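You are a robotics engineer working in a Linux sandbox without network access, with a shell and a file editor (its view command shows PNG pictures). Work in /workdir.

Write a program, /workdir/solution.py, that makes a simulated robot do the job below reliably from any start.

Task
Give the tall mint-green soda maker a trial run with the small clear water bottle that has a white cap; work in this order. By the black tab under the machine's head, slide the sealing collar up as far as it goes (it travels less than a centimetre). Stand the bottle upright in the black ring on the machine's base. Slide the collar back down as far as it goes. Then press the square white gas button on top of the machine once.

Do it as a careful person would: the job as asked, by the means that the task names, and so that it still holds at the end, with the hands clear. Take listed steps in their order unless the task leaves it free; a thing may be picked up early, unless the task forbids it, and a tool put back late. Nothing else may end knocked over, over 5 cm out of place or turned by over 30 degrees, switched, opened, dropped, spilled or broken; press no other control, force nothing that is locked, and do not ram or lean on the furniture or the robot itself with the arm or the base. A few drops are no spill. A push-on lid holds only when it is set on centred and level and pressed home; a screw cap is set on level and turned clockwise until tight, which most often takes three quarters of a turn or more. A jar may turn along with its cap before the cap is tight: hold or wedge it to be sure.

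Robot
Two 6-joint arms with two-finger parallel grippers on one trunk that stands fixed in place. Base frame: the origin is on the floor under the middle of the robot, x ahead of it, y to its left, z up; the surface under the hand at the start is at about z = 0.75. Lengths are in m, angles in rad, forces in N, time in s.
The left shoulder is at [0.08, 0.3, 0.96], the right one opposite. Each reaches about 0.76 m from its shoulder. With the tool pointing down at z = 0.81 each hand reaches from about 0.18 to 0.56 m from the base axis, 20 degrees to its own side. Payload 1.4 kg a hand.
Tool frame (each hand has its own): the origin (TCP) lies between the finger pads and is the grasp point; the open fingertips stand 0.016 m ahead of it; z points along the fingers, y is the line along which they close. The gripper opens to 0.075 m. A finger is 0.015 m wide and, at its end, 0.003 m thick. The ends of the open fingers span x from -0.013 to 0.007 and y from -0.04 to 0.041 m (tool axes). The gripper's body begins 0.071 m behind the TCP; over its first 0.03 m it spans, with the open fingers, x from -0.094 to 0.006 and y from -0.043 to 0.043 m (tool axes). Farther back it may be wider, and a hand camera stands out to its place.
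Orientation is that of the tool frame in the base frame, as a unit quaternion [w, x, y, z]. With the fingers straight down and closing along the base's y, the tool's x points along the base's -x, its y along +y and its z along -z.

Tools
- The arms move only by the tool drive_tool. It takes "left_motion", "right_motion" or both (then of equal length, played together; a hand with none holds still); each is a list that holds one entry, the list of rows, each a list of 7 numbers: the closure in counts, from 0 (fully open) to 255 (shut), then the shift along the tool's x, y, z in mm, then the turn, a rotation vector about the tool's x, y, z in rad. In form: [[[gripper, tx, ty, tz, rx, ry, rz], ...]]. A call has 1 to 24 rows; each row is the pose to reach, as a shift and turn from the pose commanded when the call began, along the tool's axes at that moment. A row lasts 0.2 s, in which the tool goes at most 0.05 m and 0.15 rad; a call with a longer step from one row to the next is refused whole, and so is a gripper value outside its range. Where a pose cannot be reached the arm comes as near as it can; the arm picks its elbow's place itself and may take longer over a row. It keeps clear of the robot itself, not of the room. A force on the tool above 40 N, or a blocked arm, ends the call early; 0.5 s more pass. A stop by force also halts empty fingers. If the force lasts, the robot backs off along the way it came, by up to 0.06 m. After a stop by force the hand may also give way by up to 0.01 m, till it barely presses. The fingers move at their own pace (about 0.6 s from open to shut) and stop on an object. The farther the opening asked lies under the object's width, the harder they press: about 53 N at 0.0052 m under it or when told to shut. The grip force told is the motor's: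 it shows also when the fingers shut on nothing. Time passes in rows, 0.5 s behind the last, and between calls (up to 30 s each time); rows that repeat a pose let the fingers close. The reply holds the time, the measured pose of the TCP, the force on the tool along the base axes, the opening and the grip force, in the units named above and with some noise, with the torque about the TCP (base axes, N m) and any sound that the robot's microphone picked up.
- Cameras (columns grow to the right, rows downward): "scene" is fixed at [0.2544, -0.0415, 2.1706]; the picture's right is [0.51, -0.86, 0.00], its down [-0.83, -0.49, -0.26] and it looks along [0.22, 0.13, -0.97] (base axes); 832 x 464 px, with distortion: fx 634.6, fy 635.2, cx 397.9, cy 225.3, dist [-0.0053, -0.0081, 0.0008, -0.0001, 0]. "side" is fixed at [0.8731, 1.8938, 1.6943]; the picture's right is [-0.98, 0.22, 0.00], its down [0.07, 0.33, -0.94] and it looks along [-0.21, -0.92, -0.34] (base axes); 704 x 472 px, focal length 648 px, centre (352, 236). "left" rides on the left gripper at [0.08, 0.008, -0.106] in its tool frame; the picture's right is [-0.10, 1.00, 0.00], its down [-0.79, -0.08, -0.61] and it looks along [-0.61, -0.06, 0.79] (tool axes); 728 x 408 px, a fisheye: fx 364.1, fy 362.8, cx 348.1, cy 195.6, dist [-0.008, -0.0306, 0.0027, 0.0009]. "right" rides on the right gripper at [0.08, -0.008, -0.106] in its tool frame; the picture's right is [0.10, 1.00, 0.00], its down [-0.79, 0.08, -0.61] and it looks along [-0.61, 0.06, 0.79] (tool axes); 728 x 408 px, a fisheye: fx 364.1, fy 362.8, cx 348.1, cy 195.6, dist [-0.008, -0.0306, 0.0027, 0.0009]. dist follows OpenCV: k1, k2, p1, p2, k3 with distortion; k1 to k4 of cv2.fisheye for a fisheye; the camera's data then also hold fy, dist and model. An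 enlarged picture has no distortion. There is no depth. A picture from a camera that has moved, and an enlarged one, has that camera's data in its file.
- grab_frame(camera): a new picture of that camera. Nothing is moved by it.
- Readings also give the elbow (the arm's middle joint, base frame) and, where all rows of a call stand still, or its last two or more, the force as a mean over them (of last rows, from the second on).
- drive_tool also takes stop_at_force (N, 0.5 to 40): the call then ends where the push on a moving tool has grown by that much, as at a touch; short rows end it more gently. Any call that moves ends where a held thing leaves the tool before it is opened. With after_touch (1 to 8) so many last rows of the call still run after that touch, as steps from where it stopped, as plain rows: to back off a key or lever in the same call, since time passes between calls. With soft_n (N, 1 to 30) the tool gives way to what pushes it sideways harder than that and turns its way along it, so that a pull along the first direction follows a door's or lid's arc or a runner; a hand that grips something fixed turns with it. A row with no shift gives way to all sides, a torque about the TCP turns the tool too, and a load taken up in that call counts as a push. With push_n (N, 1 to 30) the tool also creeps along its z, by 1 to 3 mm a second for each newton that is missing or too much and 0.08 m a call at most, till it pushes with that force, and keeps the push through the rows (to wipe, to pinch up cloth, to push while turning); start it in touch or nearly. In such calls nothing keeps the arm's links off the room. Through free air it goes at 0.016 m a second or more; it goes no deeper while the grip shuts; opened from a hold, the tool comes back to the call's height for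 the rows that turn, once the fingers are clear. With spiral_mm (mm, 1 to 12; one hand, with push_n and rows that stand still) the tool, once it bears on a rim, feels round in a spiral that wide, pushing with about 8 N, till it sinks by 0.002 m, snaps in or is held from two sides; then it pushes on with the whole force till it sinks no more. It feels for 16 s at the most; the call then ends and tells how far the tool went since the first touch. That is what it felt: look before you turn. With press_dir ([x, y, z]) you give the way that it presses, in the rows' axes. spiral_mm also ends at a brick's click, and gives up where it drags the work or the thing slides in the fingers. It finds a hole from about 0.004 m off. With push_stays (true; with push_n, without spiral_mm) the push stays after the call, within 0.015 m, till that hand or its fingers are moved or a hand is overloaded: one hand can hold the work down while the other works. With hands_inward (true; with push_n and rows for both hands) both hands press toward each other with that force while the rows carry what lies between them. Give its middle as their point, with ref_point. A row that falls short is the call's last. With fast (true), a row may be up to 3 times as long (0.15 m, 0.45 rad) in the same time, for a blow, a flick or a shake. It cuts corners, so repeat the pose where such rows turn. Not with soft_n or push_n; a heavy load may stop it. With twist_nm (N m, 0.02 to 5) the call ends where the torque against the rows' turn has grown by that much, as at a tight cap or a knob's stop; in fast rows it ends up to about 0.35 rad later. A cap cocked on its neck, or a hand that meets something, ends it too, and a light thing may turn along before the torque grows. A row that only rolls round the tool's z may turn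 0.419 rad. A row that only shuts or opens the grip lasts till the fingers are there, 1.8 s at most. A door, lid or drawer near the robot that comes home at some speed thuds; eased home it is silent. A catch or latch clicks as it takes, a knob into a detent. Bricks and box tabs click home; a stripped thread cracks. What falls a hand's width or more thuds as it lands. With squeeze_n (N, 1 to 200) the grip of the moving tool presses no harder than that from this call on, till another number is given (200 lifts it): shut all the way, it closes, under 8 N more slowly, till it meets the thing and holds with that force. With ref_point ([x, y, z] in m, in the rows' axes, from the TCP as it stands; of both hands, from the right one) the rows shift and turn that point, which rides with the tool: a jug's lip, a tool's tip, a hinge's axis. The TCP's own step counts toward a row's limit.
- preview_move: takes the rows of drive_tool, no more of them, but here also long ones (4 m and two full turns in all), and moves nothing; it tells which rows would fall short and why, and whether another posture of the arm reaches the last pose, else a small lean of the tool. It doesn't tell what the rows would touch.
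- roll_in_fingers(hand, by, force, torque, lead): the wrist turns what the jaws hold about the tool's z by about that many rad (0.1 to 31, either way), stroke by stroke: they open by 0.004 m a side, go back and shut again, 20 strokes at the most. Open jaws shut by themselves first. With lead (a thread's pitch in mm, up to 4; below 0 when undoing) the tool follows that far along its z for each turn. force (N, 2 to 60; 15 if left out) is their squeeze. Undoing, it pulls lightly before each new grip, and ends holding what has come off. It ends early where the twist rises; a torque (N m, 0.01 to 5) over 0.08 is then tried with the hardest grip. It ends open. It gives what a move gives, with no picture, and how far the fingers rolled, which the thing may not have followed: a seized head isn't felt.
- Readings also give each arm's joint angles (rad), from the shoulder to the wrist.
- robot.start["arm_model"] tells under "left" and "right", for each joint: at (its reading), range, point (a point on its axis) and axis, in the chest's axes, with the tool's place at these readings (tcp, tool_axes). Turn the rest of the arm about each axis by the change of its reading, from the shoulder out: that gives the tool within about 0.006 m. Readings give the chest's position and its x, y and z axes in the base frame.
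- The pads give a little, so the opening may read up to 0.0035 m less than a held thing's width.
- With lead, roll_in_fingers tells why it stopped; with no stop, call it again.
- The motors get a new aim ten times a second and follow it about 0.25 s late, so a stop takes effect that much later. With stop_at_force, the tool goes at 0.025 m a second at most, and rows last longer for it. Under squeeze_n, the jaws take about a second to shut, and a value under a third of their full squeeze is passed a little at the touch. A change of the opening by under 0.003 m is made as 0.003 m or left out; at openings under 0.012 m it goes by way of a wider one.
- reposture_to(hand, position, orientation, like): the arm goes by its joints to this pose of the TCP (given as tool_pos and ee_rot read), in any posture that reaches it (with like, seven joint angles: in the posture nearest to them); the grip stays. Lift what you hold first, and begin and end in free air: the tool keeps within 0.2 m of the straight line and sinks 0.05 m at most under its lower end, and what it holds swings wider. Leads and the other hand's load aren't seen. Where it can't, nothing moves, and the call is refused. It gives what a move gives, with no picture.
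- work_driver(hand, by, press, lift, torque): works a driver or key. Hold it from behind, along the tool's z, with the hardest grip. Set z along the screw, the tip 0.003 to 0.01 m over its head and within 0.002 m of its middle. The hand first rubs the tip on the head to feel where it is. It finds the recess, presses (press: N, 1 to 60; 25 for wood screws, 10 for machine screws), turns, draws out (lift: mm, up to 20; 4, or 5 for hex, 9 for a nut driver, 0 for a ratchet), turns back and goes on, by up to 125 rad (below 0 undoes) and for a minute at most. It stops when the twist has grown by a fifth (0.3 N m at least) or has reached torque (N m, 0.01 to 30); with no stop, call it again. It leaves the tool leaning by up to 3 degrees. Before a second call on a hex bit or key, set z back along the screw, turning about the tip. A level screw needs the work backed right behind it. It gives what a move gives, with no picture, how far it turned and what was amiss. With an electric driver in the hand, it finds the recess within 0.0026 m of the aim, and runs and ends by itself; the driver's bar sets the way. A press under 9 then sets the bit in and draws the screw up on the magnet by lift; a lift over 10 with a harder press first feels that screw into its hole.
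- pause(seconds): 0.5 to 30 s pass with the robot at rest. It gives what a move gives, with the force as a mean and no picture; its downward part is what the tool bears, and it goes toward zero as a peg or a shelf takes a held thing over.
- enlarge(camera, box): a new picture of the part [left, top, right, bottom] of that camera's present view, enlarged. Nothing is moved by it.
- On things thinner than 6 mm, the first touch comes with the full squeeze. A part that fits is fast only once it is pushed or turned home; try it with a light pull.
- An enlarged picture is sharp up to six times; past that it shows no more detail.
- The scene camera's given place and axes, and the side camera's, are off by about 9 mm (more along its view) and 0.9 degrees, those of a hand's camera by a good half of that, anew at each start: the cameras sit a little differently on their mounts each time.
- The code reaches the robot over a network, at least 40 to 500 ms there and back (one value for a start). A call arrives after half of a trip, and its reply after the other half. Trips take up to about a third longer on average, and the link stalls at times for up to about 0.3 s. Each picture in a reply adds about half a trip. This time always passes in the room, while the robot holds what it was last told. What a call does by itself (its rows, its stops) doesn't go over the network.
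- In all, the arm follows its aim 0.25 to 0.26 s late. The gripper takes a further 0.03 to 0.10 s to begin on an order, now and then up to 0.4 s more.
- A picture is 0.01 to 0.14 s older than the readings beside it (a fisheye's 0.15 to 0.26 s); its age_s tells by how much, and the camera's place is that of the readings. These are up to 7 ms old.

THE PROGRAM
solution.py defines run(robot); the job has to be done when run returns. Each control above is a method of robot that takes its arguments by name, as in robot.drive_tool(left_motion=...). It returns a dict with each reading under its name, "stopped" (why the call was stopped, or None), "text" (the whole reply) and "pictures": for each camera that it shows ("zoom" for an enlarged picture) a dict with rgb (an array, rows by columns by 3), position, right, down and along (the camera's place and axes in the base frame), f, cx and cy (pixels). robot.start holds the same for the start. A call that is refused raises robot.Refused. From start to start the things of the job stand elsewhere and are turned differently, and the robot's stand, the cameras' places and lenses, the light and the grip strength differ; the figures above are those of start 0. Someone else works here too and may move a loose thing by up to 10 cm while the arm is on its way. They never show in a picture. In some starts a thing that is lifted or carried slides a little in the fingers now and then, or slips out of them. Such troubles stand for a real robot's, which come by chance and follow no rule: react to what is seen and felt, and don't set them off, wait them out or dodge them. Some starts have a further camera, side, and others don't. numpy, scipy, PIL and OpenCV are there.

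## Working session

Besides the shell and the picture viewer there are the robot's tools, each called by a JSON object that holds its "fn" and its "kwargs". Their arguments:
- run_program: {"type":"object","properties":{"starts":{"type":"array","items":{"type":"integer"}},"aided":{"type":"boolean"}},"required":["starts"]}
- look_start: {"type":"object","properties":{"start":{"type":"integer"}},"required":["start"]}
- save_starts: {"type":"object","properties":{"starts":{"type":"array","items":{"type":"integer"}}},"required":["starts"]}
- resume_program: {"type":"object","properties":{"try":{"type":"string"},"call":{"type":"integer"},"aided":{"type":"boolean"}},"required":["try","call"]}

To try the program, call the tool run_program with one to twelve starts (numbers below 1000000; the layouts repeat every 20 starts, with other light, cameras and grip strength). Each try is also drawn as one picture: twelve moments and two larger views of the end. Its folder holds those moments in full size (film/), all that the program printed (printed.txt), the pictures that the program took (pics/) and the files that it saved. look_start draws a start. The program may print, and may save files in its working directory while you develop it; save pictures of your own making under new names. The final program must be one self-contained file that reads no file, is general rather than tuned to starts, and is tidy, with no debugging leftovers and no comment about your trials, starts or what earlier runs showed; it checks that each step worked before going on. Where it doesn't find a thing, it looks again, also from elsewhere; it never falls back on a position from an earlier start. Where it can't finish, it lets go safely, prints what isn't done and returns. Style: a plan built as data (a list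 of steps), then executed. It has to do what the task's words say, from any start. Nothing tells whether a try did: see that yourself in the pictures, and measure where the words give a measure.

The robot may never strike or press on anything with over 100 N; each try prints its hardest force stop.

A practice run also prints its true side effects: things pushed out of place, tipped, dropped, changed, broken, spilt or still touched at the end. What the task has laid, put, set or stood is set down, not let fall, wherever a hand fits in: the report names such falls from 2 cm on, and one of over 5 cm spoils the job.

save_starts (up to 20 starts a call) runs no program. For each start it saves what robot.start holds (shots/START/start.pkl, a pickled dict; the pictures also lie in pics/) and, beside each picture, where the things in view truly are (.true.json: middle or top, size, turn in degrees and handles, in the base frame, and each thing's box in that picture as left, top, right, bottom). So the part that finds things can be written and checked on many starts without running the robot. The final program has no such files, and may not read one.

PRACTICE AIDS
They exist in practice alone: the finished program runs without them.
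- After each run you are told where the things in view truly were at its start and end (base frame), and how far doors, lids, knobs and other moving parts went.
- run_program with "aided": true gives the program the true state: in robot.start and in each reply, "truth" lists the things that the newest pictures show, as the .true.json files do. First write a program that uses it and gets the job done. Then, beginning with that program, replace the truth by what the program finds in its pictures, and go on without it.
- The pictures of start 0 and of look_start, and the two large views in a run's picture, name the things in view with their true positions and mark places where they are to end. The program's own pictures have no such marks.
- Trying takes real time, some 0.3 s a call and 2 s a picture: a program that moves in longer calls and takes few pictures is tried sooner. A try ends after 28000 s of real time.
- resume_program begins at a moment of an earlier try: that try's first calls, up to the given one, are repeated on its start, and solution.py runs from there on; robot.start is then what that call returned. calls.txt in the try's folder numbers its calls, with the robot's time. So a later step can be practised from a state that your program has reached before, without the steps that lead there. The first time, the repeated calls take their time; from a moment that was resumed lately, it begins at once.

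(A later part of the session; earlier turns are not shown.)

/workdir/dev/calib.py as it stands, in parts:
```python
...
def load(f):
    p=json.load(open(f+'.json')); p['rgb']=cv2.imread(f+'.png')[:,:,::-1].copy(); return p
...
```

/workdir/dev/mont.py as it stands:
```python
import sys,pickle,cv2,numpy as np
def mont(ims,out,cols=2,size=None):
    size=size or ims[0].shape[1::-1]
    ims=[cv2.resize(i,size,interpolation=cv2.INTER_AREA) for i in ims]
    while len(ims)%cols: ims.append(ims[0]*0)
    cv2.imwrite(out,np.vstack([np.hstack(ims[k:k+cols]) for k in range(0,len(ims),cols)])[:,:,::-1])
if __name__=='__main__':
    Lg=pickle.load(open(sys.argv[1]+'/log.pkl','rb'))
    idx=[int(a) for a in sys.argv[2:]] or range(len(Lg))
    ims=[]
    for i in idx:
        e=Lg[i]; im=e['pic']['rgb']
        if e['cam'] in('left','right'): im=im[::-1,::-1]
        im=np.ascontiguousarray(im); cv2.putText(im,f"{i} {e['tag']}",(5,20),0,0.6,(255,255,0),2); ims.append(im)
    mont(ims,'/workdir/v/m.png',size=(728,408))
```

```bash
cd /workdir; cat dev/sc.py dev/rv.py dev/dv.py; ls runs; ls runs/011*; python3 - <<'E'
import json,glob
for s in range(20):
    f=glob.glob(f'shots/{s}/**/*scene*.true.json',recursive=True)[0]
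    T=json.load(open(f))
    T=T if isinstance(T,list) else T.get('things',T)
    D={t['name']:t for t in T}
    print(s, D['soda maker stand']['top'], D['spring water bottle']['centre'][:2], [(n[:10],t.get('centre',t.get('top'))) for n,t in D.items() if not n.startswith(('soda','spring'))])
E
```

```text
from dv import *
cam=sys.argv[1]
for i in range(int(sys.argv[2]),int(sys.argv[3])):
    s=start(i); T=truth(i); v=View(s['pictures'][cam]); t0=time.time()
    c=np.array(T['soda maker stand']['top']); b=np.array(T['spring water bottle']['centre'])-[0,0,0.1]
    fits=[Fitter([v],machine_outline,g,carry(g,Z*0.15),(rad(1),rad(1),rad(5)),0.01).best() for g in likely_machines(v)]
    fits.sort(key=lambda f:-f.merit); f=fits[0]; Dm=levelling(f.pose,v.eye,0.764); M=Dm@f.pose; v.place=Dm@v.place; t1=time.time()
    G=likely_bottles(v,6)
    bf=[Fitter([v],bottle_outline,g,g[:3,3],rad(0.3),(0.006,0.006,0.001)).refine(np.zeros(6),(4,3,2.5)) for g in G]
    e=[np.linalg.norm(x.pose[:3,3]-M[:3,3]+c-b) for x in bf]; k=np.argmax([x.share for x in bf])
    print(i,'M',((M[:3,3]-c)*1000).round(0)[:2],'yaw %.1f'%np.degrees(turn_of(M)[2]),[round(float(x.share),2) for x in fits],'| B',((bf[k].pose[:3,3]-M[:3,3]+c-b)*1000).round(0)[:2],'rank',np.argmin(e),k,[round(float(x.share),2) for x in bf],'%.1f %.1f'%(t1-t0,time.time()-t1))
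from dv import *
import a_vision as A, glob
def views(run):
    out=[]
    for e in pickle.load(open(glob.glob(f'/workdir/runs/{run}*')[0]+'/log.pkl','rb')):
        P=e['place']; v=View(dict(rgb=e['rgb'],position=P[:3,3],right=P[:3,0],down=P[:3,1],along=P[:3,2],f=e['focal'][0],fy=e['focal'][1],cx=e['centre'][0],cy=e['centre'][1],dist=e['dist'],model='fisheye' if e['fisheye'] else None))
        v.clear=e['clear']; v.tag=e['tag']; v.items=[(getattr(A,o),p) for o,p in e['items']]; v.extra=e.get('extra'); out.append(v)
    return out
def sheet(V,idx=None,out='/workdir/v/m.png',cols=3,size=(560,408),items=None):
    ims=[]
    for i in (idx if idx is not None else range(len(V))):
        v=V[i]; im=draw(v,v.items if items is None else items)
        if v.fisheye: im=im[::-1,::-1][:,100:660]
        im=np.ascontiguousarray(cv2.resize(im,size,interpolation=cv2.INTER_AREA)); cv2.putText(im,f"{i} {v.tag}",(5,18),0,0.55,(0,255,255),2); ims.append(im)
    mont(ims,out,cols)
if __name__=='__main__':
    V=views(sys.argv[1]); sheet(V,[int(a) for a in sys.argv[2:]] or None)
import sys,pickle,json,time
sys.path.insert(0,'/workdir/dev')
from a_vision import *
from mont import mont
np.set_printoptions(precision=4,suppress=True,linewidth=200)
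def start(i): return pickle.load(open(f'/workdir/shots/{i}/start.pkl','rb'))
def truth(i): return {x['name']:x for x in json.load(open(f'/workdir/shots/{i}/pics/000_scene.true.json'))['things']}
def tool(r,side):
    q=list(r[side+'_ee_rot']); T=np.eye(4); T[:3,:3]=Rotation.from_quat(q[1:]+q[:1]).as_matrix(); T[:3,3]=r[side+'_tool_pos']; return T
def draw(view,items,k=1,shade=False):
    im=view.rgb.copy()
    if shade: im[view.clear==0]=im[view.clear==0]//2+np.array([0,0,80],np.uint8)
    im=cv2.resize(im,None,fx=k,fy=k,interpolation=cv2.INTER_CUBIC)
    for outline,pose in items:
        e=outline(carry(inverse(pose),view.eye)); px,n=view.trace(e,pose); ok=view.shows(px); off,w=nearest_edges(view,px,n,e.kind,2.5)
        for u,g,o in zip(px[ok],w[ok],off[ok]): cv2.circle(im,tuple(np.round((u*k+(k-1)/2)*16).astype(int)),17,(255,255,0) if g>0 and abs(o)<1.5 else (255,0,0),-1,cv2.LINE_AA,4)
    return im
002_start0
003_start0
004_start4
006_start0
007_start0
008_start0
009_start0
010_start0
011_start0
011_start13
011_start3
runs/011_start0:
calls.txt
film
film.png
log.pkl
pics
printed.txt
rep.pkl
solution.py

runs/011_start13:
calls.txt
film
film.png
log.pkl
pics
printed.txt
rep.pkl
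solution.py

runs/011_start3:
calls.txt
film
film.png
log.pkl
pics
printed.txt
rep.pkl
solution.py
0 [0.6, 0.13, 0.764] [0.606, -0.01] [('red napkin', [0.449, 0.551, 0.75]), ('chewable v', [0.72, 0.428, 0.757]), ('little tab', [0.72, 0.4, 0.756]), ('sunday pil', [0.713, 0.536, 0.778]), ('saturday p', [0.713, 0.574, 0.778])]
1 [0.6, 0.08, 0.764] [0.571, -0.095] [('red napkin', [0.449, 0.501, 0.75]), ('chewable v', [0.72, 0.378, 0.757]), ('little tab', [0.72, 0.35, 0.756]), ('sunday pil', [0.713, 0.486, 0.778]), ('saturday p', [0.713, 0.524, 0.778]), ('friday pil', [0.713, 0.562, 0.778]), ('thursday p', [0.713, 0.6, 0.778])]
2 [0.65, 0.08, 0.764] [0.775, -0.11] [('red napkin', [0.499, 0.501, 0.75]), ('chewable v', [0.77, 0.378, 0.757]), ('little tab', [0.77, 0.35, 0.756]), ('sunday pil', [0.763, 0.486, 0.778]), ('saturday p', [0.763, 0.524, 0.778])]
3 [0.65, 0.13, 0.764] [0.773, -0.056] [('red napkin', [0.499, 0.551, 0.75]), ('chewable v', [0.77, 0.428, 0.757]), ('little tab', [0.77, 0.4, 0.756])]
4 [0.6, 0.08, 0.764] [0.522, -0.068] [('red napkin', [0.449, 0.501, 0.75]), ('chewable v', [0.72, 0.378, 0.757]), ('little tab', [0.72, 0.35, 0.756]), ('sunday pil', [0.713, 0.486, 0.778]), ('saturday p', [0.713, 0.524, 0.778]), ('friday pil', [0.713, 0.562, 0.778]), ('thursday p', [0.713, 0.6, 0.778])]
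5 [0.55, 0.13, 0.764] [0.477, -0.158] [('red napkin', [0.399, 0.551, 0.75]), ('chewable v', [0.67, 0.428, 0.757]), ('little tab', [0.67, 0.4, 0.756]), ('sunday pil', [0.663, 0.536, 0.778]), ('saturday p', [0.663, 0.574, 0.778]), ('friday pil', [0.663, 0.612, 0.778])]
6 [0.65, 0.08, 0.764] [0.52, -0.092] [('red napkin', [0.499, 0.501, 0.75]), ('chewable v', [0.77, 0.378, 0.757]), ('little tab', [0.77, 0.35, 0.756]), ('sunday pil', [0.763, 0.486, 0.778]), ('saturday p', [0.763, 0.524, 0.778])]
7 [0.6, 0.08, 0.764] [0.603, -0.239] [('red napkin', [0.449, 0.501, 0.75]), ('chewable v', [0.72, 0.378, 0.757]), ('little tab', [0.72, 0.35, 0.756]), ('sunday pil', [0.713, 0.486, 0.778]), ('saturday p', [0.713, 0.524, 0.778]), ('friday pil', [0.713, 0.562, 0.778]), ('thursday p', [0.713, 0.6, 0.778])]
8 [0.65, 0.13, 0.764] [0.702, -0.115] [('red napkin', [0.499, 0.551, 0.75]), ('chewable v', [0.77, 0.428, 0.757]), ('little tab', [0.77, 0.4, 0.756])]
9 [0.55, 0.13, 0.764] [0.515, -0.041] [('red napkin', [0.399, 0.551, 0.75]), ('chewable v', [0.67, 0.428, 0.757]), ('little tab', [0.67, 0.4, 0.756]), ('sunday pil', [0.663, 0.536, 0.778]), ('saturday p', [0.663, 0.574, 0.778]), ('friday pil', [0.663, 0.612, 0.778])]
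10 [0.6, 0.13, 0.764] [0.744, -0.037] [('red napkin', [0.449, 0.551, 0.75]), ('chewable v', [0.72, 0.428, 0.757]), ('little tab', [0.72, 0.4, 0.756]), ('sunday pil', [0.713, 0.536, 0.778]), ('saturday p', [0.713, 0.574, 0.778])]
11 [0.6, 0.08, 0.764] [0.622, -0.224] [('red napkin', [0.449, 0.501, 0.75]), ('chewable v', [0.72, 0.378, 0.757]), ('little tab', [0.72, 0.35, 0.756]), ('sunday pil', [0.713, 0.486, 0.778]), ('saturday p', [0.713, 0.524, 0.778]), ('friday pil', [0.713, 0.562, 0.778]), ('thursday p', [0.713, 0.6, 0.778])]
12 [0.55, 0.08, 0.764] [0.656, -0.094] [('red napkin', [0.399, 0.501, 0.75]), ('chewable v', [0.67, 0.378, 0.757]), ('little tab', [0.67, 0.35, 0.756]), ('sunday pil', [0.663, 0.486, 0.778]), ('saturday p', [0.663, 0.524, 0.778]), ('friday pil', [0.663, 0.562, 0.778]), ('thursday p', [0.663, 0.6, 0.778]), ('weekly pil', [0.67, 0.6, 0.763])]
13 [0.55, 0.03, 0.764] [0.529, -0.179] [('red napkin', [0.399, 0.451, 0.75]), ('chewable v', [0.67, 0.328, 0.757]), ('little tab', [0.67, 0.3, 0.756]), ('sunday pil', [0.663, 0.436, 0.778]), ('saturday p', [0.663, 0.474, 0.778]), ('friday pil', [0.663, 0.512, 0.778]), ('thursday p', [0.663, 0.55, 0.778]), ('weekly pil', [0.67, 0.55, 0.763])]
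14 [0.55, 0.13, 0.764] [0.692, -0.069] [('red napkin', [0.399, 0.551, 0.75]), ('chewable v', [0.67, 0.428, 0.757]), ('little tab', [0.67, 0.4, 0.756]), ('sunday pil', [0.663, 0.536, 0.778]), ('saturday p', [0.663, 0.574, 0.778]), ('friday pil', [0.663, 0.612, 0.778])]
15 [0.6, 0.08, 0.764] [0.691, -0.129] [('red napkin', [0.449, 0.501, 0.75]), ('chewable v', [0.72, 0.378, 0.757]), ('little tab', [0.72, 0.35, 0.756]), ('sunday pil', [0.713, 0.486, 0.778]), ('saturday p', [0.713, 0.524, 0.778]), ('friday pil', [0.713, 0.562, 0.778]), ('thursday p', [0.713, 0.6, 0.778])]
16 [0.6, 0.08, 0.764] [0.497, -0.111] [('red napkin', [0.449, 0.501, 0.75]), ('chewable v', [0.72, 0.378, 0.757]), ('little tab', [0.72, 0.35, 0.756]), ('sunday pil', [0.713, 0.486, 0.778]), ('saturday p', [0.713, 0.524, 0.778]), ('friday pil', [0.713, 0.562, 0.778]), ('thursday p', [0.713, 0.6, 0.778])]
17 [0.65, 0.13, 0.764] [0.709, -0.084] [('red napkin', [0.499, 0.551, 0.75]), ('chewable v', [0.77, 0.428, 0.757]), ('little tab', [0.77, 0.4, 0.756]), ('sunday pil', [0.763, 0.536, 0.778])]
18 [0.55, 0.03, 0.764] [0.576, -0.211] [('red napkin', [0.399, 0.451, 0.75]), ('chewable v', [0.67, 0.272, 0.757]), ('little tab', [0.67, 0.3, 0.756]), ('sunday pil', [0.663, 0.436, 0.778]), ('saturday p', [0.663, 0.474, 0.778]), ('friday pil', [0.663, 0.512, 0.778]), ('thursday p', [0.663, 0.55, 0.778]), ('weekly pil', [0.67, 0.55, 0.763])]
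19 [0.6, 0.08, 0.764] [0.746, -0.097] [('red napkin', [0.449, 0.501, 0.75]), ('chewable v', [0.72, 0.378, 0.757]), ('little tab', [0.72, 0.35, 0.756]), ('sunday pil', [0.713, 0.486, 0.778]), ('saturday p', [0.713, 0.524, 0.778]), ('friday pil', [0.713, 0.562, 0.778]), ('thursday p', [0.713, 0.6, 0.778])]
```

View /workdir/start0/pics/000_side.png

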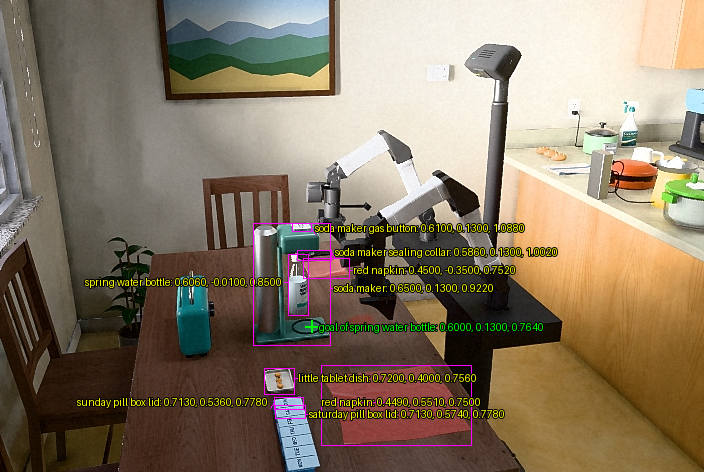

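View /workdir/start0/pics/000_scene.png

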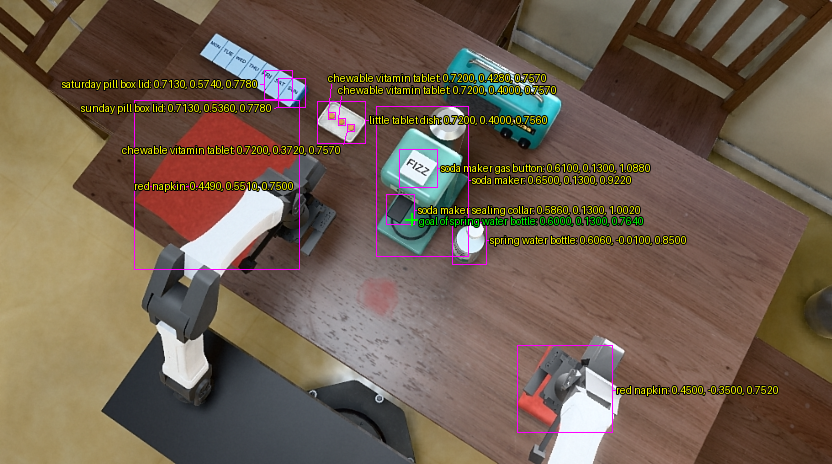

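```bash
cd /workdir; cut -c1-260 runs/011_start13/printed.txt | head -120
```

```text
r  t=5.2 p=[ 0.3898 -0.0111  1.0388] lag=[-0.2 -1.1  4.8] [ 0.6 -0.1 -0. ] F=[ 1.  -0.7  2.7] gap=0.075 gf=0.1 collar=7.5 btn=-0.0 M=[0.6, 0.03, 0.922]/-90.0/0  
   stand share 0.79 hits 224 err [ 5.9873  1.0235 -0.841 ] [-6.37  0.2   2.23] rel [-0.1544 -0.04    0.274 ]
r  t=7.7 p=[0.4306 0.0374 1.0034] lag=[-4.7  1.7  0.4] [-0.1  0.   0.7] F=[-2.9 -4.3  1.5] gap=0.075 gf=0.1 collar=7.5 btn=-0.0 M=[0.6, 0.03, 0.922]/-90.0/0  
   near share 0.79 hits 219 err [5.5329 3.1895 0.382 ] [-6.85  0.3   1.54] rel [-0.1202  0.0092  0.2407]
l  t=11.0 p=[0.4559 0.175  0.8943] lag=[3.9 2.1 0.3] [0.4 0.1 0.3] F=[ 3.   2.  -0.7] gap=0.075 gf=0.0 collar=7.5 btn=-0.0 M=[0.6, 0.03, 0.922]/-90.0/0  
   far share 0.68 hits 169 err [-5.7315  1.7641  5.5206] [ 0.81 -1.77  0.9 ] rel [-0.0997  0.1468  0.1356]
l  t=17.7 p=[0.4977 0.1079 0.8131] lag=[-0.2  0.5  4.1] [-0.1 -0.2  0. ] F=[-1.6  1.   2.2] gap=0.0 gf=21.7 collar=7.5 btn=-0.0 M=[0.6, 0.03, 0.922]/-90.0/0  
   low share 0.64 hits 127 err [-5.4848  1.0758  5.6677] [ 0.63 -1.72  0.89] rel [-0.0519  0.0772  0.0496]
l  t=20.0 p=[0.5367 0.0505 0.7897] lag=[-1.3  1.   4.1] [-0.4 -0.4 -0.3] F=[-4.7  1.   1.9] gap=0.0 gf=22.1 collar=7.5 btn=-0.0 M=[0.6, 0.03, 0.922]/-90.0/0  
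   over share 0.62 hits 99 err [-5.2958  0.897   5.2077] [ 0.51 -1.78  1.13] rel [-0.0129  0.0203  0.0254]
l touch t=22.0 p=[0.5386 0.05   0.7746] lag=[-0.5  1.   7.9] [-0.6 -0.4 -0.2] F=[-3.6  2.7  5.2] gap=0.0 gf=21.6 collar=7.5 btn=-0.0 M=[0.6, 0.03, 0.922]/-90.0/0  
l hold 5 t=23.9 p=[0.5387 0.0513 0.7736] lag=[17.  -8.3 31.9] [-3.4 -5.  -0.8] F=[-0.3  0.6  5.1] gap=0.0 gf=21.9 collar=7.5 btn=-0.0 M=[0.6, 0.03, 0.922]/-90.0/0  
r nudge t=27.7 p=[0.4906 0.0262 1.0042] lag=[-3.7 -1.8  3.4] [-0.1 -0.2 -0.2] F=[-3.4 -4.4  0.8] gap=0.0342 gf=0.1 collar=7.5 btn=-0.0 M=[0.6, 0.03, 0.922]/-90.0/0  
r nudge t=28.9 p=[0.4918 0.029  1.0016] lag=[-1.8 -2.8  2. ] [ 0.2 -0.1 -0.3] F=[-2.9 -2.4  1.2] gap=0.0342 gf=0.0 collar=7.5 btn=-0.0 M=[0.6, 0.03, 0.922]/-90.0/0  
r grip t=31.1 p=[0.492  0.0297 1.0039] lag=[-1.6 -2.1  4.3] [-0.  -0.3 -0.1] F=[-3.2 -3.4  1.1] gap=0.0056 gf=51.2 collar=7.3 btn=-0.0 M=[0.6, 0.03, 0.922]/-90.0/0  
r push 3.0 rise 0.6 t=32.6 p=[0.4917 0.029  1.0054] lag=[ -0.8  -1.2 -15.5] [-2.4  1.9 -0.1] F=[-1.1 -0.4 -2. ] gap=0.0056 gf=51.4 collar=7.3 btn=-0.0 M=[0.6, 0.03, 0.922]/-90.0/0  
r push 5.0 rise 0.5 t=34.2 p=[0.4918 0.029  1.0059] lag=[ -0.7  -1.3 -26.4] [-3.8  3.2 -0.1] F=[-1.5  0.3 -4.7] gap=0.0056 gf=51.3 collar=7.3 btn=-0.0 M=[0.6, 0.03, 0.922]/-90.0/0  
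r push 7.0 rise 0.4 t=35.8 p=[0.4915 0.029  1.0064] lag=[ -0.9  -1.  -37.2] [-5.3  4.4 -0. ] F=[-0.8 -1.8 -6.3] gap=0.0056 gf=51.0 collar=7.2 btn=-0.0 M=[0.6, 0.03, 0.922]/-90.0/0  
l hold 7.0 t=37.4 p=[0.5391 0.0521 0.7727] lag=[ 25.1 -11.6  43.7] [-4.8 -7.  -1.1] F=[-1.9 -0.7  7. ] gap=0.0 gf=22.0 collar=7.2 btn=-0.0 M=[0.6, 0.03, 0.922]/-90.0/0  
r push 9.0 rise 0.3 t=39.0 p=[0.4922 0.0283 1.0069] lag=[  0.1  -1.2 -48.1] [-6.8  5.6 -0.1] F=[-2.4 -0.3 -7.2] gap=0.0056 gf=50.9 collar=7.1 btn=-0.0 M=[0.6, 0.03, 0.922]/-90.0/0  
l hold 9.0 t=40.6 p=[0.5393 0.053  0.7721] lag=[ 33.4 -15.   55.5] [-6.2 -9.  -1.3] F=[-2.1  0.5 10.1] gap=0.0 gf=22.0 collar=7.1 btn=-0.0 M=[0.6, 0.03, 0.922]/-90.0/0  
r push 11.0 rise 0.6 t=42.1 p=[0.4922 0.0283 1.0078] lag=[  0.6  -0.4 -58.5] [-8.3  6.8 -0. ] F=[-2.2 -1.8 -8.6] gap=0.0056 gf=50.9 collar=6.7 btn=-0.0 M=[0.6, 0.03, 0.922]/-90.0/0  
l hold 11.0 t=43.7 p=[0.5389 0.0528 0.7717] lag=[ 41.6 -19.6  67.1] [ -7.8 -11.1  -1.6] F=[-0.6 -0.9 10. ] gap=0.0 gf=21.8 collar=6.7 btn=-0.0 M=[0.6, 0.03, 0.922]/-90.0/0  
r push 13.0 rise 7.0 t=45.3 p=[0.4913 0.0285 1.0148] lag=[  0.4   0.9 -62.8] [-9.7  7.6  0.2] F=[ -1.2   0.  -11.4] gap=0.0056 gf=50.6 collar=-0.0 btn=-0.0 M=[0.6, 0.03, 0.922]/-90.0/0  ['heard: click']
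l hold 13.0 t=46.9 p=[0.5376 0.0526 0.7707] lag=[ 49.4 -24.4  77.7] [ -9.3 -13.   -1.9] F=[-1.4  0.2 13.5] gap=0.0 gf=22.0 collar=-0.0 btn=-0.0 M=[0.6, 0.03, 0.922]/-90.0/0  
r push 15.0 rise 6.7 t=48.5 p=[0.491  0.0284 1.0151] lag=[  1.    2.2 -73.8] [-11.2   8.9   0.2] F=[ -3.1  -4.4 -11.6] gap=0.0056 gf=51.0 collar=-0.0 btn=-0.0 M=[0.6, 0.03, 0.922]/-90.0/0  
l hold 15.0 t=50.0 p=[0.5371 0.0526 0.7702] lag=[ 58.3 -29.2  88.4] [-10.7 -14.7  -2.2] F=[-2.   1.1 14.8] gap=0.0 gf=21.6 collar=-0.0 btn=-0.0 M=[0.6, 0.03, 0.922]/-90.0/0  
r push 17.0 rise 6.9 t=51.6 p=[0.4915 0.028  1.0159] lag=[  2.5   3.4 -84.2] [-12.6  10.1   0.3] F=[ -0.5  -2.  -14.1] gap=0.0056 gf=50.6 collar=-0.0 btn=-0.0 M=[0.6, 0.03, 0.922]/-90.0/0  
l hold 17.0 t=53.2 p=[0.5363 0.0519 0.7695] lag=[ 67.4 -34.8  98.5] [-12.4 -16.9  -2.3] F=[-2.8  1.5 16.4] gap=0.0 gf=21.7 collar=-0.0 btn=-0.0 M=[0.6, 0.03, 0.922]/-90.0/0  
r push 19.0 rise 6.7 t=54.8 p=[0.4913 0.028  1.0163] lag=[  3.6   5.3 -94.9] [-14.1  11.3   0.3] F=[ -2.1  -2.2 -15.6] gap=0.0056 gf=51.3 collar=-0.0 btn=-0.0 M=[0.6, 0.03, 0.922]/-90.0/0  
l hold 19.0 t=56.4 p=[0.5354 0.052  0.7688] lag=[ 76.8 -39.7 108.2] [-13.9 -18.8  -2.3] F=[-1.4  0.9 17.4] gap=0.0 gf=21.7 collar=-0.0 btn=-0.0 M=[0.6, 0.03, 0.922]/-90.0/0  
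r push 21.0 rise 6.6 t=58.0 p=[0.4914 0.0278 1.0168] lag=[   5.1    7.3 -105.4] [-15.5  12.5   0.5] F=[ -2.8  -4.2 -17.6] gap=0.0056 gf=50.3 collar=-0.0 btn=-0.0 M=[0.6, 0.03, 0.922]/-90.0/0  
l hold 21.0 t=59.5 p=[0.5339 0.0525 0.767 ] lag=[ 86.  -44.3 116.3] [-15.4 -20.8  -2.4] F=[ 0.2  0.9 19.7] gap=0.0 gf=21.8 collar=-0.0 btn=-0.0 M=[0.6, 0.03, 0.922]/-90.0/0  
r push 23.0 rise 6.4 t=61.1 p=[0.4911 0.028  1.0172] lag=[   6.4    9.9 -116. ] [-17.   13.8   0.6] F=[ -1.4  -2.2 -19.9] gap=0.0056 gf=51.3 collar=-0.0 btn=-0.0 M=[0.6, 0.03, 0.922]/-90.0/0  
l hold 23.0 t=62.7 p=[0.534  0.0537 0.7662] lag=[ 97.1 -48.4 124.9] [-17.  -22.7  -2.3] F=[-2.4  1.  21.2] gap=0.0 gf=22.0 collar=-0.0 btn=-0.0 M=[0.6, 0.03, 0.922]/-90.0/0  
r push 25.0 rise 6.5 t=64.3 p=[0.4919 0.0269 1.0179] lag=[   9.    11.4 -126.2] [-18.4  15.    0.6] F=[ -1.6  -2.8 -21.7] gap=0.0056 gf=51.2 collar=-0.0 btn=-0.0 M=[0.6, 0.03, 0.922]/-90.0/0  
l hold 25.0 t=65.9 p=[0.5335 0.055  0.7641] lag=[108.  -52.5 131.7] [-18.5 -24.5  -2.1] F=[-3.5  0.4 24.5] gap=0.0 gf=21.4 collar=-0.0 btn=-0.0 M=[0.6, 0.03, 0.922]/-90.0/0  
r push 27.0 rise 6.1 t=67.4 p=[0.4921 0.0265 1.0181] lag=[  11.1   14.  -136.7] [-19.9  16.3   0.7] F=[ -3.4  -4.8 -24.2] gap=0.0056 gf=51.1 collar=-0.0 btn=-0.0 M=[0.6, 0.03, 0.922]/-90.0/0  
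l hold 27.0 t=68.8 p=[0.5321 0.0536 0.7621] lag=[112.4 -56.6 133.9] [-19.3 -25.1  -2.1] F=[-0.7  0.5 23.8] gap=0.0 gf=21.4 collar=-0.0 btn=-0.0 M=[0.6, 0.03, 0.922]/-90.0/0  
r push 29.0 rise 6.2 t=70.4 p=[0.4917 0.0267 1.0188] lag=[  12.9   17.3 -146.6] [-21.4  17.4   0.8] F=[ -3.2  -4.5 -25.4] gap=0.0056 gf=51.0 collar=-0.0 btn=-0.0 M=[0.6, 0.03, 0.922]/-90.0/0  
l hold 29.0 t=71.8 p=[0.532  0.0535 0.762 ] lag=[112.3 -56.7 133.8] [-19.3 -25.1  -2.1] F=[-0.6  0.5 24.3] gap=0.0 gf=21.3 collar=-0.0 btn=-0.0 M=[0.6, 0.03, 0.922]/-90.0/0  
r push 31.0 rise 6.1 t=73.4 p=[0.492  0.0262 1.0193] lag=[  15.5   20.3 -156.6] [-22.9  18.7   0.9] F=[ -2.1  -3.6 -26.9] gap=0.0056 gf=51.1 collar=-0.0 btn=-0.0 M=[0.6, 0.03, 0.922]/-90.0/0  
l hold 31.0 t=74.8 p=[0.532  0.0535 0.762 ] lag=[112.3 -56.7 133.8] [-19.3 -25.1  -2.1] F=[-1.5 -0.1 24.2] gap=0.0 gf=21.6 collar=-0.0 btn=-0.0 M=[0.6, 0.03, 0.922]/-90.0/0  
r push 33.0 rise 5.8 t=76.3 p=[0.4916 0.0264 1.0196] lag=[  17.6   24.1 -166.7] [-24.3  19.9   1.1] F=[ -3.3  -5.1 -28.1] gap=0.0056 gf=51.3 collar=-0.0 btn=-0.0 M=[0.6, 0.03, 0.922]/-90.0/0  
l hold 33.0 t=77.7 p=[0.532  0.0535 0.762 ] lag=[112.3 -56.7 133.8] [-19.3 -25.1  -2.1] F=[-1.   0.8 24.9] gap=0.0 gf=21.4 collar=-0.0 btn=-0.0 M=[0.6, 0.03, 0.922]/-90.0/0  
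r push 35.0 rise 5.8 t=79.3 p=[0.4917 0.0263 1.0202] lag=[  20.3   27.9 -176.3] [-25.9  21.1   1.3] F=[ -2.9  -5.5 -30.5] gap=0.0056 gf=50.6 collar=-0.0 btn=-0.0 M=[0.6, 0.03, 0.922]/-90.0/0  
l relax t=89.5 p=[0.5389 0.0505 0.7748] lag=[0.3 0.5 0.2] [-0.4 -0.3 -0. ] F=[-1.   0.3  0.4] gap=0.0 gf=22.2 collar=0.0 btn=-0.0 M=[0.6, 0.03, 0.922]/-90.0/0  
r open t=91.1 p=[0.4915 0.0296 1.0092] lag=[-0.5 -0.1  5.3] [ 0.3 -0.2 -0.1] F=[-0.6  1.3  1.3] gap=0.0196 gf=0.0 collar=0.0 btn=-0.0 M=[0.6, 0.03, 0.922]/-90.0/0  
r  t=94.2 p=[0.4381 0.0377 1.0055] lag=[ 2.8  1.9 -4.5] [-0.5  0.2  0.3] F=[ 2.2  2.9 -1. ] gap=0.0748 gf=0.1 collar=0.0 btn=-0.0 M=[0.6, 0.03, 0.922]/-90.0/0  
   up share 0.73 hits 204 err [7.1274 1.7935 0.1092] [-6.84  0.47  1.03] rel [-0.1105  0.0062  0.2412]
l  t=99.7 p=[0.453  0.1721 0.8878] lag=[ 1.  -0.8 -6.2] [ 0.2  0.4 -0. ] F=[ 4.3 -0.2 -1.4] gap=0.0747 gf=0.1 collar=0.0 btn=-0.0 M=[0.6, 0.03, 0.922]/-90.0/0  
r nudge t=103.3 p=[0.4865 0.0285 1.0192] lag=[-1.2 -0.5  4.1] [ 0.1 -0.3 -0.1] F=[-2.2 -4.   1. ] gap=0.0261 gf=0.1 collar=0.0 btn=-0.0 M=[0.6, 0.03, 0.922]/-90.0/0  
r nudge t=104.4 p=[0.4904 0.0316 1.0116] lag=[-0.8  1.1  5.7] [ 0.2 -0.2 -0. ] F=[-2.8 -2.9  1. ] gap=0.0261 gf=0.0 collar=0.0 btn=-0.0 M=[0.6, 0.03, 0.922]/-90.0/0  
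r grip t=106.6 p=[0.4906 0.0317 1.011 ] lag=[-0.6  1.2  5.1] [ 0.2 -0.1  0. ] F=[-2.2 -1.9  1.4] gap=0.0056 gf=51.0 collar=0.3 btn=-0.0 M=[0.6, 0.03, 0.922]/-90.0/0  
r push -3.0 rise 0.3 t=108.2 p=[0.4903 0.0323 1.0104] lag=[ 0.5  1.6 16.4] [ 1.9 -1.7  0.1] F=[-2.4 -2.7  2.5] gap=0.0056 gf=51.1 collar=0.3 btn=-0.0 M=[0.6, 0.03, 0.922]/-90.0/0  
r push -5.0 rise 0.4 t=109.8 p=[0.49   0.0327 1.0099] lag=[ 1.   3.1 27.2] [ 3.5 -3.   0.1] F=[0.6 0.6 4.5] gap=0.0056 gf=50.9 collar=0.3 btn=-0.0 M=[0.6, 0.03, 0.922]/-90.0/0  
r push -7.0 rise 0.3 t=111.4 p=[0.4899 0.0328 1.0092] lag=[ 1.8  4.5 37.7] [ 4.9 -4.3  0.2] F=[1.5 0.8 6. ] gap=0.0056 gf=51.6 collar=0.3 btn=-0.0 M=[0.6, 0.03, 0.922]/-90.0/0  
r push -9.0 rise 0.2 t=112.9 p=[0.4899 0.0329 1.0085] lag=[ 2.9  6.2 48.1] [ 6.4 -5.6  0.5] F=[2.1 4.1 7.2] gap=0.0056 gf=51.0 collar=0.6 btn=-0.0 M=[0.6, 0.03, 0.922]/-90.0/0  
r push -11.0 rise -6.1 t=114.5 p=[0.4893 0.0333 1.0016] lag=[ 3.7  8.5 52.3] [ 7.7 -6.2  0.6] F=[1.  2.5 8.2] gap=0.0056 gf=51.1 collar=7.5 btn=-0.0 M=[0.6, 0.03, 0.922]/-90.0/0  ['heard: click']
r push -13.0 rise -6.4 t=116.1 p=[0.4897 0.0334 1.0007] lag=[ 5.6 10.7 62.3] [ 9.2 -7.6  0.5] F=[ 1.   2.3 10.4] gap=0.0056 gf=50.8 collar=7.5 btn=-0.0 M=[0.6, 0.03, 0.922]/-90.0/0  
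r push -15.0 rise -6.3 t=117.7 p=[0.4896 0.0337 1.0002] lag=[ 7.1 13.4 72.7] [10.5 -8.7  0.6] F=[ 0.9  2.8 12.4] gap=0.0056 gf=51.4 collar=7.5 btn=-0.0 M=[0.6, 0.03, 0.922]/-90.0/0  
r push -17.0 rise -6.6 t=119.3 p=[0.49   0.0334 0.9993] lag=[ 9.4 15.8 82.5] [12.  -9.9  0.8] F=[ 1.5  2.5 13.5] gap=0.0056 gf=51.1 collar=7.5 btn=-0.0 M=[0.6, 0.03, 0.922]/-90.0/0  
r push -19.0 rise -7.0 t=120.8 p=[0.4898 0.0336 0.9983] lag=[11.3 18.9 92.1] [ 13.4 -11.1   0.9] F=[ 0.7 -0.5 16.8] gap=0.0056 gf=50.7 collar=7.5 btn=-0.0 M=[0.6, 0.03, 0.922]/-90.0/0  
r push -21.0 rise -7.3 t=122.4 p=[0.4896 0.034  0.9974] lag=[ 13.3  22.5 101.7] [ 15.  -12.3   0.9] F=[ 1.2  0.9 18.6] gap=0.0056 gf=50.9 collar=7.5 btn=-0.0 M=[0.6, 0.03, 0.922]/-90.0/0  
r push -23.0 rise -8.7 t=124.0 p=[0.4891 0.0335 0.9954] lag=[ 15.2  25.4 110. ] [ 16.1 -13.4   1.1] F=[ 0.4  1.8 18.4] gap=0.0056 gf=51.2 collar=7.5 btn=-0.0 M=[0.6, 0.03, 0.922]/-90.0/0  
r push -25.0 rise -8.7 t=125.6 p=[0.4892 0.034  0.9948] lag=[ 17.8  29.6 119.5] [ 17.5 -14.6   1.2] F=[-0.7 -1.2 20.3] gap=0.0056 gf=51.1 collar=7.5 btn=-0.0 M=[0.6, 0.03, 0.922]/-90.0/0  
r push -27.0 rise -8.6 t=127.2 p=[0.4891 0.0343 0.9943] lag=[ 20.4  33.9 129. ] [ 19.  -15.8   1.3] F=[-0.1  0.1 22.1] gap=0.0056 gf=50.9 collar=7.5 btn=-0.0 M=[0.6, 0.03, 0.922]/-90.0/0  
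r push -29.0 rise -9.9 t=128.8 p=[0.4891 0.0344 0.9924] lag=[ 23.3  38.1 136.9] [ 20.5 -16.9   1.5] F=[-0.2  1.2 23.6] gap=0.0056 gf=50.8 collar=7.5 btn=-0.0 M=[0.6, 0.03, 0.922]/-90.0/0  
r push -31.0 rise -13.3 t=130.3 p=[0.4891 0.0349 0.9884] lag=[ 26.3  43.  142.5] [ 21.7 -17.7   1.6] F=[ 1.6  2.8 24.9] gap=0.0056 gf=51.5 collar=7.5 btn=-0.0 M=[0.6, 0.03, 0.922]/-90.0/0  
r push -33.0 rise -13.2 t=131.9 p=[0.489  0.0352 0.9879] lag=[ 29.4  47.9 151.3] [ 23.1 -19.    1.9] F=[ 2.2  5.2 27.1] gap=0.0056 gf=50.6 collar=7.5 btn=-0.0 M=[0.6, 0.03, 0.922]/-90.0/0  
r push -35.0 rise -13.3 t=133.5 p=[0.489  0.0352 0.9872] lag=[ 32.8  52.8 159.8] [ 24.6 -20.2   2. ] F=[ 0.2  1.2 28. ] gap=0.0056 gf=51.4 collar=7.5 btn=-0.0 M=[0.6, 0.03, 0.922]/-90.0/0  
r open t=140.7 p=[0.4901 0.0337 1.0062] lag=[-0.5  2.  -4.8] [-0.2  0.3  0.4] F=[-0.8 -1.  -0.8] gap=0.0295 gf=0.0 collar=7.5 btn=-0.0 M=[0.6, 0.03, 0.922]/-90.0/0  
r  t=143.9 p=[0.4369 0.0366 1.0001] lag=[ 1.6  0.8 -2.9] [-0.6  0.4  0.3] F=[ 1.2  4.  -1.3] gap=0.075 gf=0.1 collar=7.5 btn=-0.0 M=[0.6, 0.03, 0.922]/-90.0/0  
   down share 0.77 hits 215 err [ 7.6693  1.2174 -0.2844] [-6.89  0.37  1.07] rel [-0.1128  0.0058  0.2356]
l  t=151.6 p=[0.4851 0.1235 1.1432] lag=[-3.5  2.1  4.2] [-0.1 -0.6 -0.2] F=[-3.4 -0.3 -1.1] gap=0.0747 gf=0.2 collar=7.5 btn=-0.0 M=[0.6, 0.03, 0.922]/-90.0/0  
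   btn share 0.74 hits 223 err [-3.555  -1.8889  5.1797] [ 0.23 -1.56  1.16] rel [-0.0628  0.0905  0.3797]
l  t=157.9 p=[0.538  0.0575 1.1256] lag=[-2.2  1.1  2.1] [-0.1  0.  -0.1] F=[-5.1  1.9 -2.4] gap=0.0 gf=38.8 collar=7.5 btn=-0.0 M=[0.6, 0.03, 0.922]/-90.0/0  
   btn share 0.58 hits 151 err [-2.9174  1.2562  3.8864] [-0.54 -1.47  0.81] rel [-0.0112  0.0308  0.3607]
l  t=159.9 p=[0.5502 0.0446 1.1115] lag=[-2.   3.2 -0. ] [-0.   0.4 -0.3] F=[-7.1  2.7 -1.9] gap=0.0 gf=38.8 collar=7.5 btn=-0.0 M=[0.6, 0.03, 0.922]/-90.0/0  
l  t=161.3 p=[0.5521 0.0413 1.1079] lag=[-0.1  1.8  5.9] [-0.  -0.3 -0.2] F=[0.7 0.2 1.1] gap=0.0 gf=39.1 collar=7.5 btn=-0.0 M=[0.6, 0.03, 0.922]/-90.0/0  
   btn share 0.69 hits 112 err [-6.5336 -0.8275  6.9744] [-0.22 -1.75  0.88] rel [-0.0012  0.0091  0.3473]
l push -3.0 rise -13.6 t=163.2 p=[0.5492 0.0409 1.0969] lag=[ 1.3 -0.  11.7] [-0.8 -1.6 -0.2] F=[-2.9  1.   0.9] gap=0.0 gf=38.9 collar=7.5 btn=2.1 M=[0.6, 0.03, 0.922]/-90.0/0  
l push -5.0 rise -15.3 t=164.8 p=[0.5493 0.0405 1.0946] lag=[ 3.  -1.9 26.7] [-1.8 -3.9 -0.4] F=[-2.   1.1  2.6] gap=0.0 gf=39.1 collar=7.5 btn=3.7 M=[0.6, 0.03, 0.922]/-90.0/0  ['heard: click']
l push -7.0 rise -15.5 t=166.4 p=[0.5496 0.041  1.0938] lag=[ 5.6 -3.  43. ] [-3.1 -6.8 -0.6] F=[1.6 0.4 5. ] gap=0.0 gf=39.3 collar=7.5 btn=4.0 M=[0.6, 0.03, 0.922]/-90.0/0  
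l push -9.0 rise -16.0 t=168.0 p=[0.5498 0.0417 1.0927] lag=[ 8.9 -4.1 58.7] [-4.3 -9.5 -0.8] F=[ 0.8 -0.5  6.6] gap=0.0 gf=39.6 collar=7.5 btn=4.0 M=[0.6, 0.03, 0.922]/-90.0/0  
l push -11.0 rise -16.3 t=169.6 p=[0.5499 0.0412 1.0918] lag=[12.8 -6.6 74.5] [ -5.5 -12.3  -0.9] F=[1.  0.7 8.6] gap=0.0 gf=38.7 collar=7.5 btn=4.0 M=[0.6, 0.03, 0.922]/-90.0/0  
l push -13.0 rise -16.5 t=171.1 p=[0.5501 0.0421 1.091 ] lag=[17.6 -7.9 90. ] [ -6.8 -14.8  -0.9] F=[ 0.9 -1.8 10.3] gap=0.0 gf=39.3 collar=7.5 btn=4.0 M=[0.6, 0.03, 0.922]/-90.0/0  
l push -15.0 rise -17.3 t=172.7 p=[0.5496 0.0412 1.0896] lag=[ 22.3 -11.2 104.5] [ -7.9 -17.3  -1.2] F=[ 0.3  0.  11.7] gap=0.0 gf=39.0 collar=7.5 btn=4.0 M=[0.6, 0.03, 0.922]/-90.0/0  
l push -17.0 rise -17.5 t=174.3 p=[0.5497 0.0413 1.0888] lag=[ 28.3 -13.7 119.3] [ -9.3 -20.1  -1.2] F=[-2.6  0.2 12.9] gap=0.0 gf=39.6 collar=7.5 btn=4.0 M=[0.6, 0.03, 0.922]/-90.0/0  
l push -19.0 rise -17.9 t=175.9 p=[0.5498 0.0416 1.0878] lag=[ 34.9 -16.1 133.4] [-10.7 -22.9  -1.3] F=[ 1.7 -0.1 16. ] gap=0.0 gf=39.8 collar=7.5 btn=4.0 M=[0.6, 0.03, 0.922]/-90.0/0  
l push -21.0 rise -19.6 t=177.5 p=[0.5488 0.0413 1.0855] lag=[ 41.1 -19.3 145.8] [-11.8 -25.2  -1.2] F=[ 0.1 -0.9 16.1] gap=0.0 gf=39.5 collar=7.5 btn=4.0 M=[0.6, 0.03, 0.922]/-90.0/0  
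l push -23.0 rise -20.2 t=179.1 p=[0.5486 0.0417 1.0843] lag=[ 48.7 -22.  158.8] [-13.2 -27.8  -1.3] F=[ 0.  -0.4 18.9] gap=0.0 gf=38.8 collar=7.5 btn=4.0 M=[0.6, 0.03, 0.922]/-90.0/0  
l push -25.0 rise -25.0 t=180.6 p=[0.5502 0.0418 1.0789] lag=[ 58.7 -25.1 167. ] [-14.3 -29.8  -1.2] F=[-0.9 -0.4 17.9] gap=0.0 gf=38.7 collar=7.5 btn=4.0 M=[0.6, 0.03, 0.922]/-90.0/0  
l push -27.0 rise -25.0 t=182.2 p=[0.5501 0.0413 1.0783] lag=[ 67.5 -29.  179.5] [-15.7 -32.5  -1. ] F=[ 0.3  0.  21.6] gap=0.0 gf=38.7 collar=7.5 btn=4.0 M=[0.6, 0.03, 0.922]/-90.0/0  
l push trouble t=184.3 p=[0.552  0.0391 1.1035] lag=[0. 0. 0.] [ 0.  0. -0.] F=[-7.7  2.2  0.1] gap=0.0 gf=39.2 collar=7.5 btn=-0.0 M=[0.6, 0.03, 0.922]/-90.0/0 stopped in row 4 (left hand): the arm was blocked (hand on something outside); the commanded pose i
l  t=185.7 p=[0.5514 0.0411 1.1173] lag=[ -0.6   2.  -26.2] [2.2 5.5 0.2] F=[-4.7  0.9 -2.6] gap=0.0 gf=39.4 collar=7.5 btn=-0.0 M=[0.6, 0.03, 0.922]/-90.0/0  ['stops so far: 1']
   after share 0.79 hits 201 err [-4.6892 -3.1001  5.5555] [ 0.29 -1.63  0.84] rel [-0.0516  0.0901  0.357 ]
sealing collar 1 h=-6 done at 13 click 13; end 35 dq 0.39 lead 0.196 0.61 no block
sealing collar -1 h=-6 done at 11 click 11; end 35 dq 0.39 lead 0.193 0.61 no block
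gas button -1 h=-6 done at 5 click 5; end 29 dq 0.48 lead 0.240 0.77 the left arm was stopped on its way (stopped in row 4 (left hand): the arm 
```

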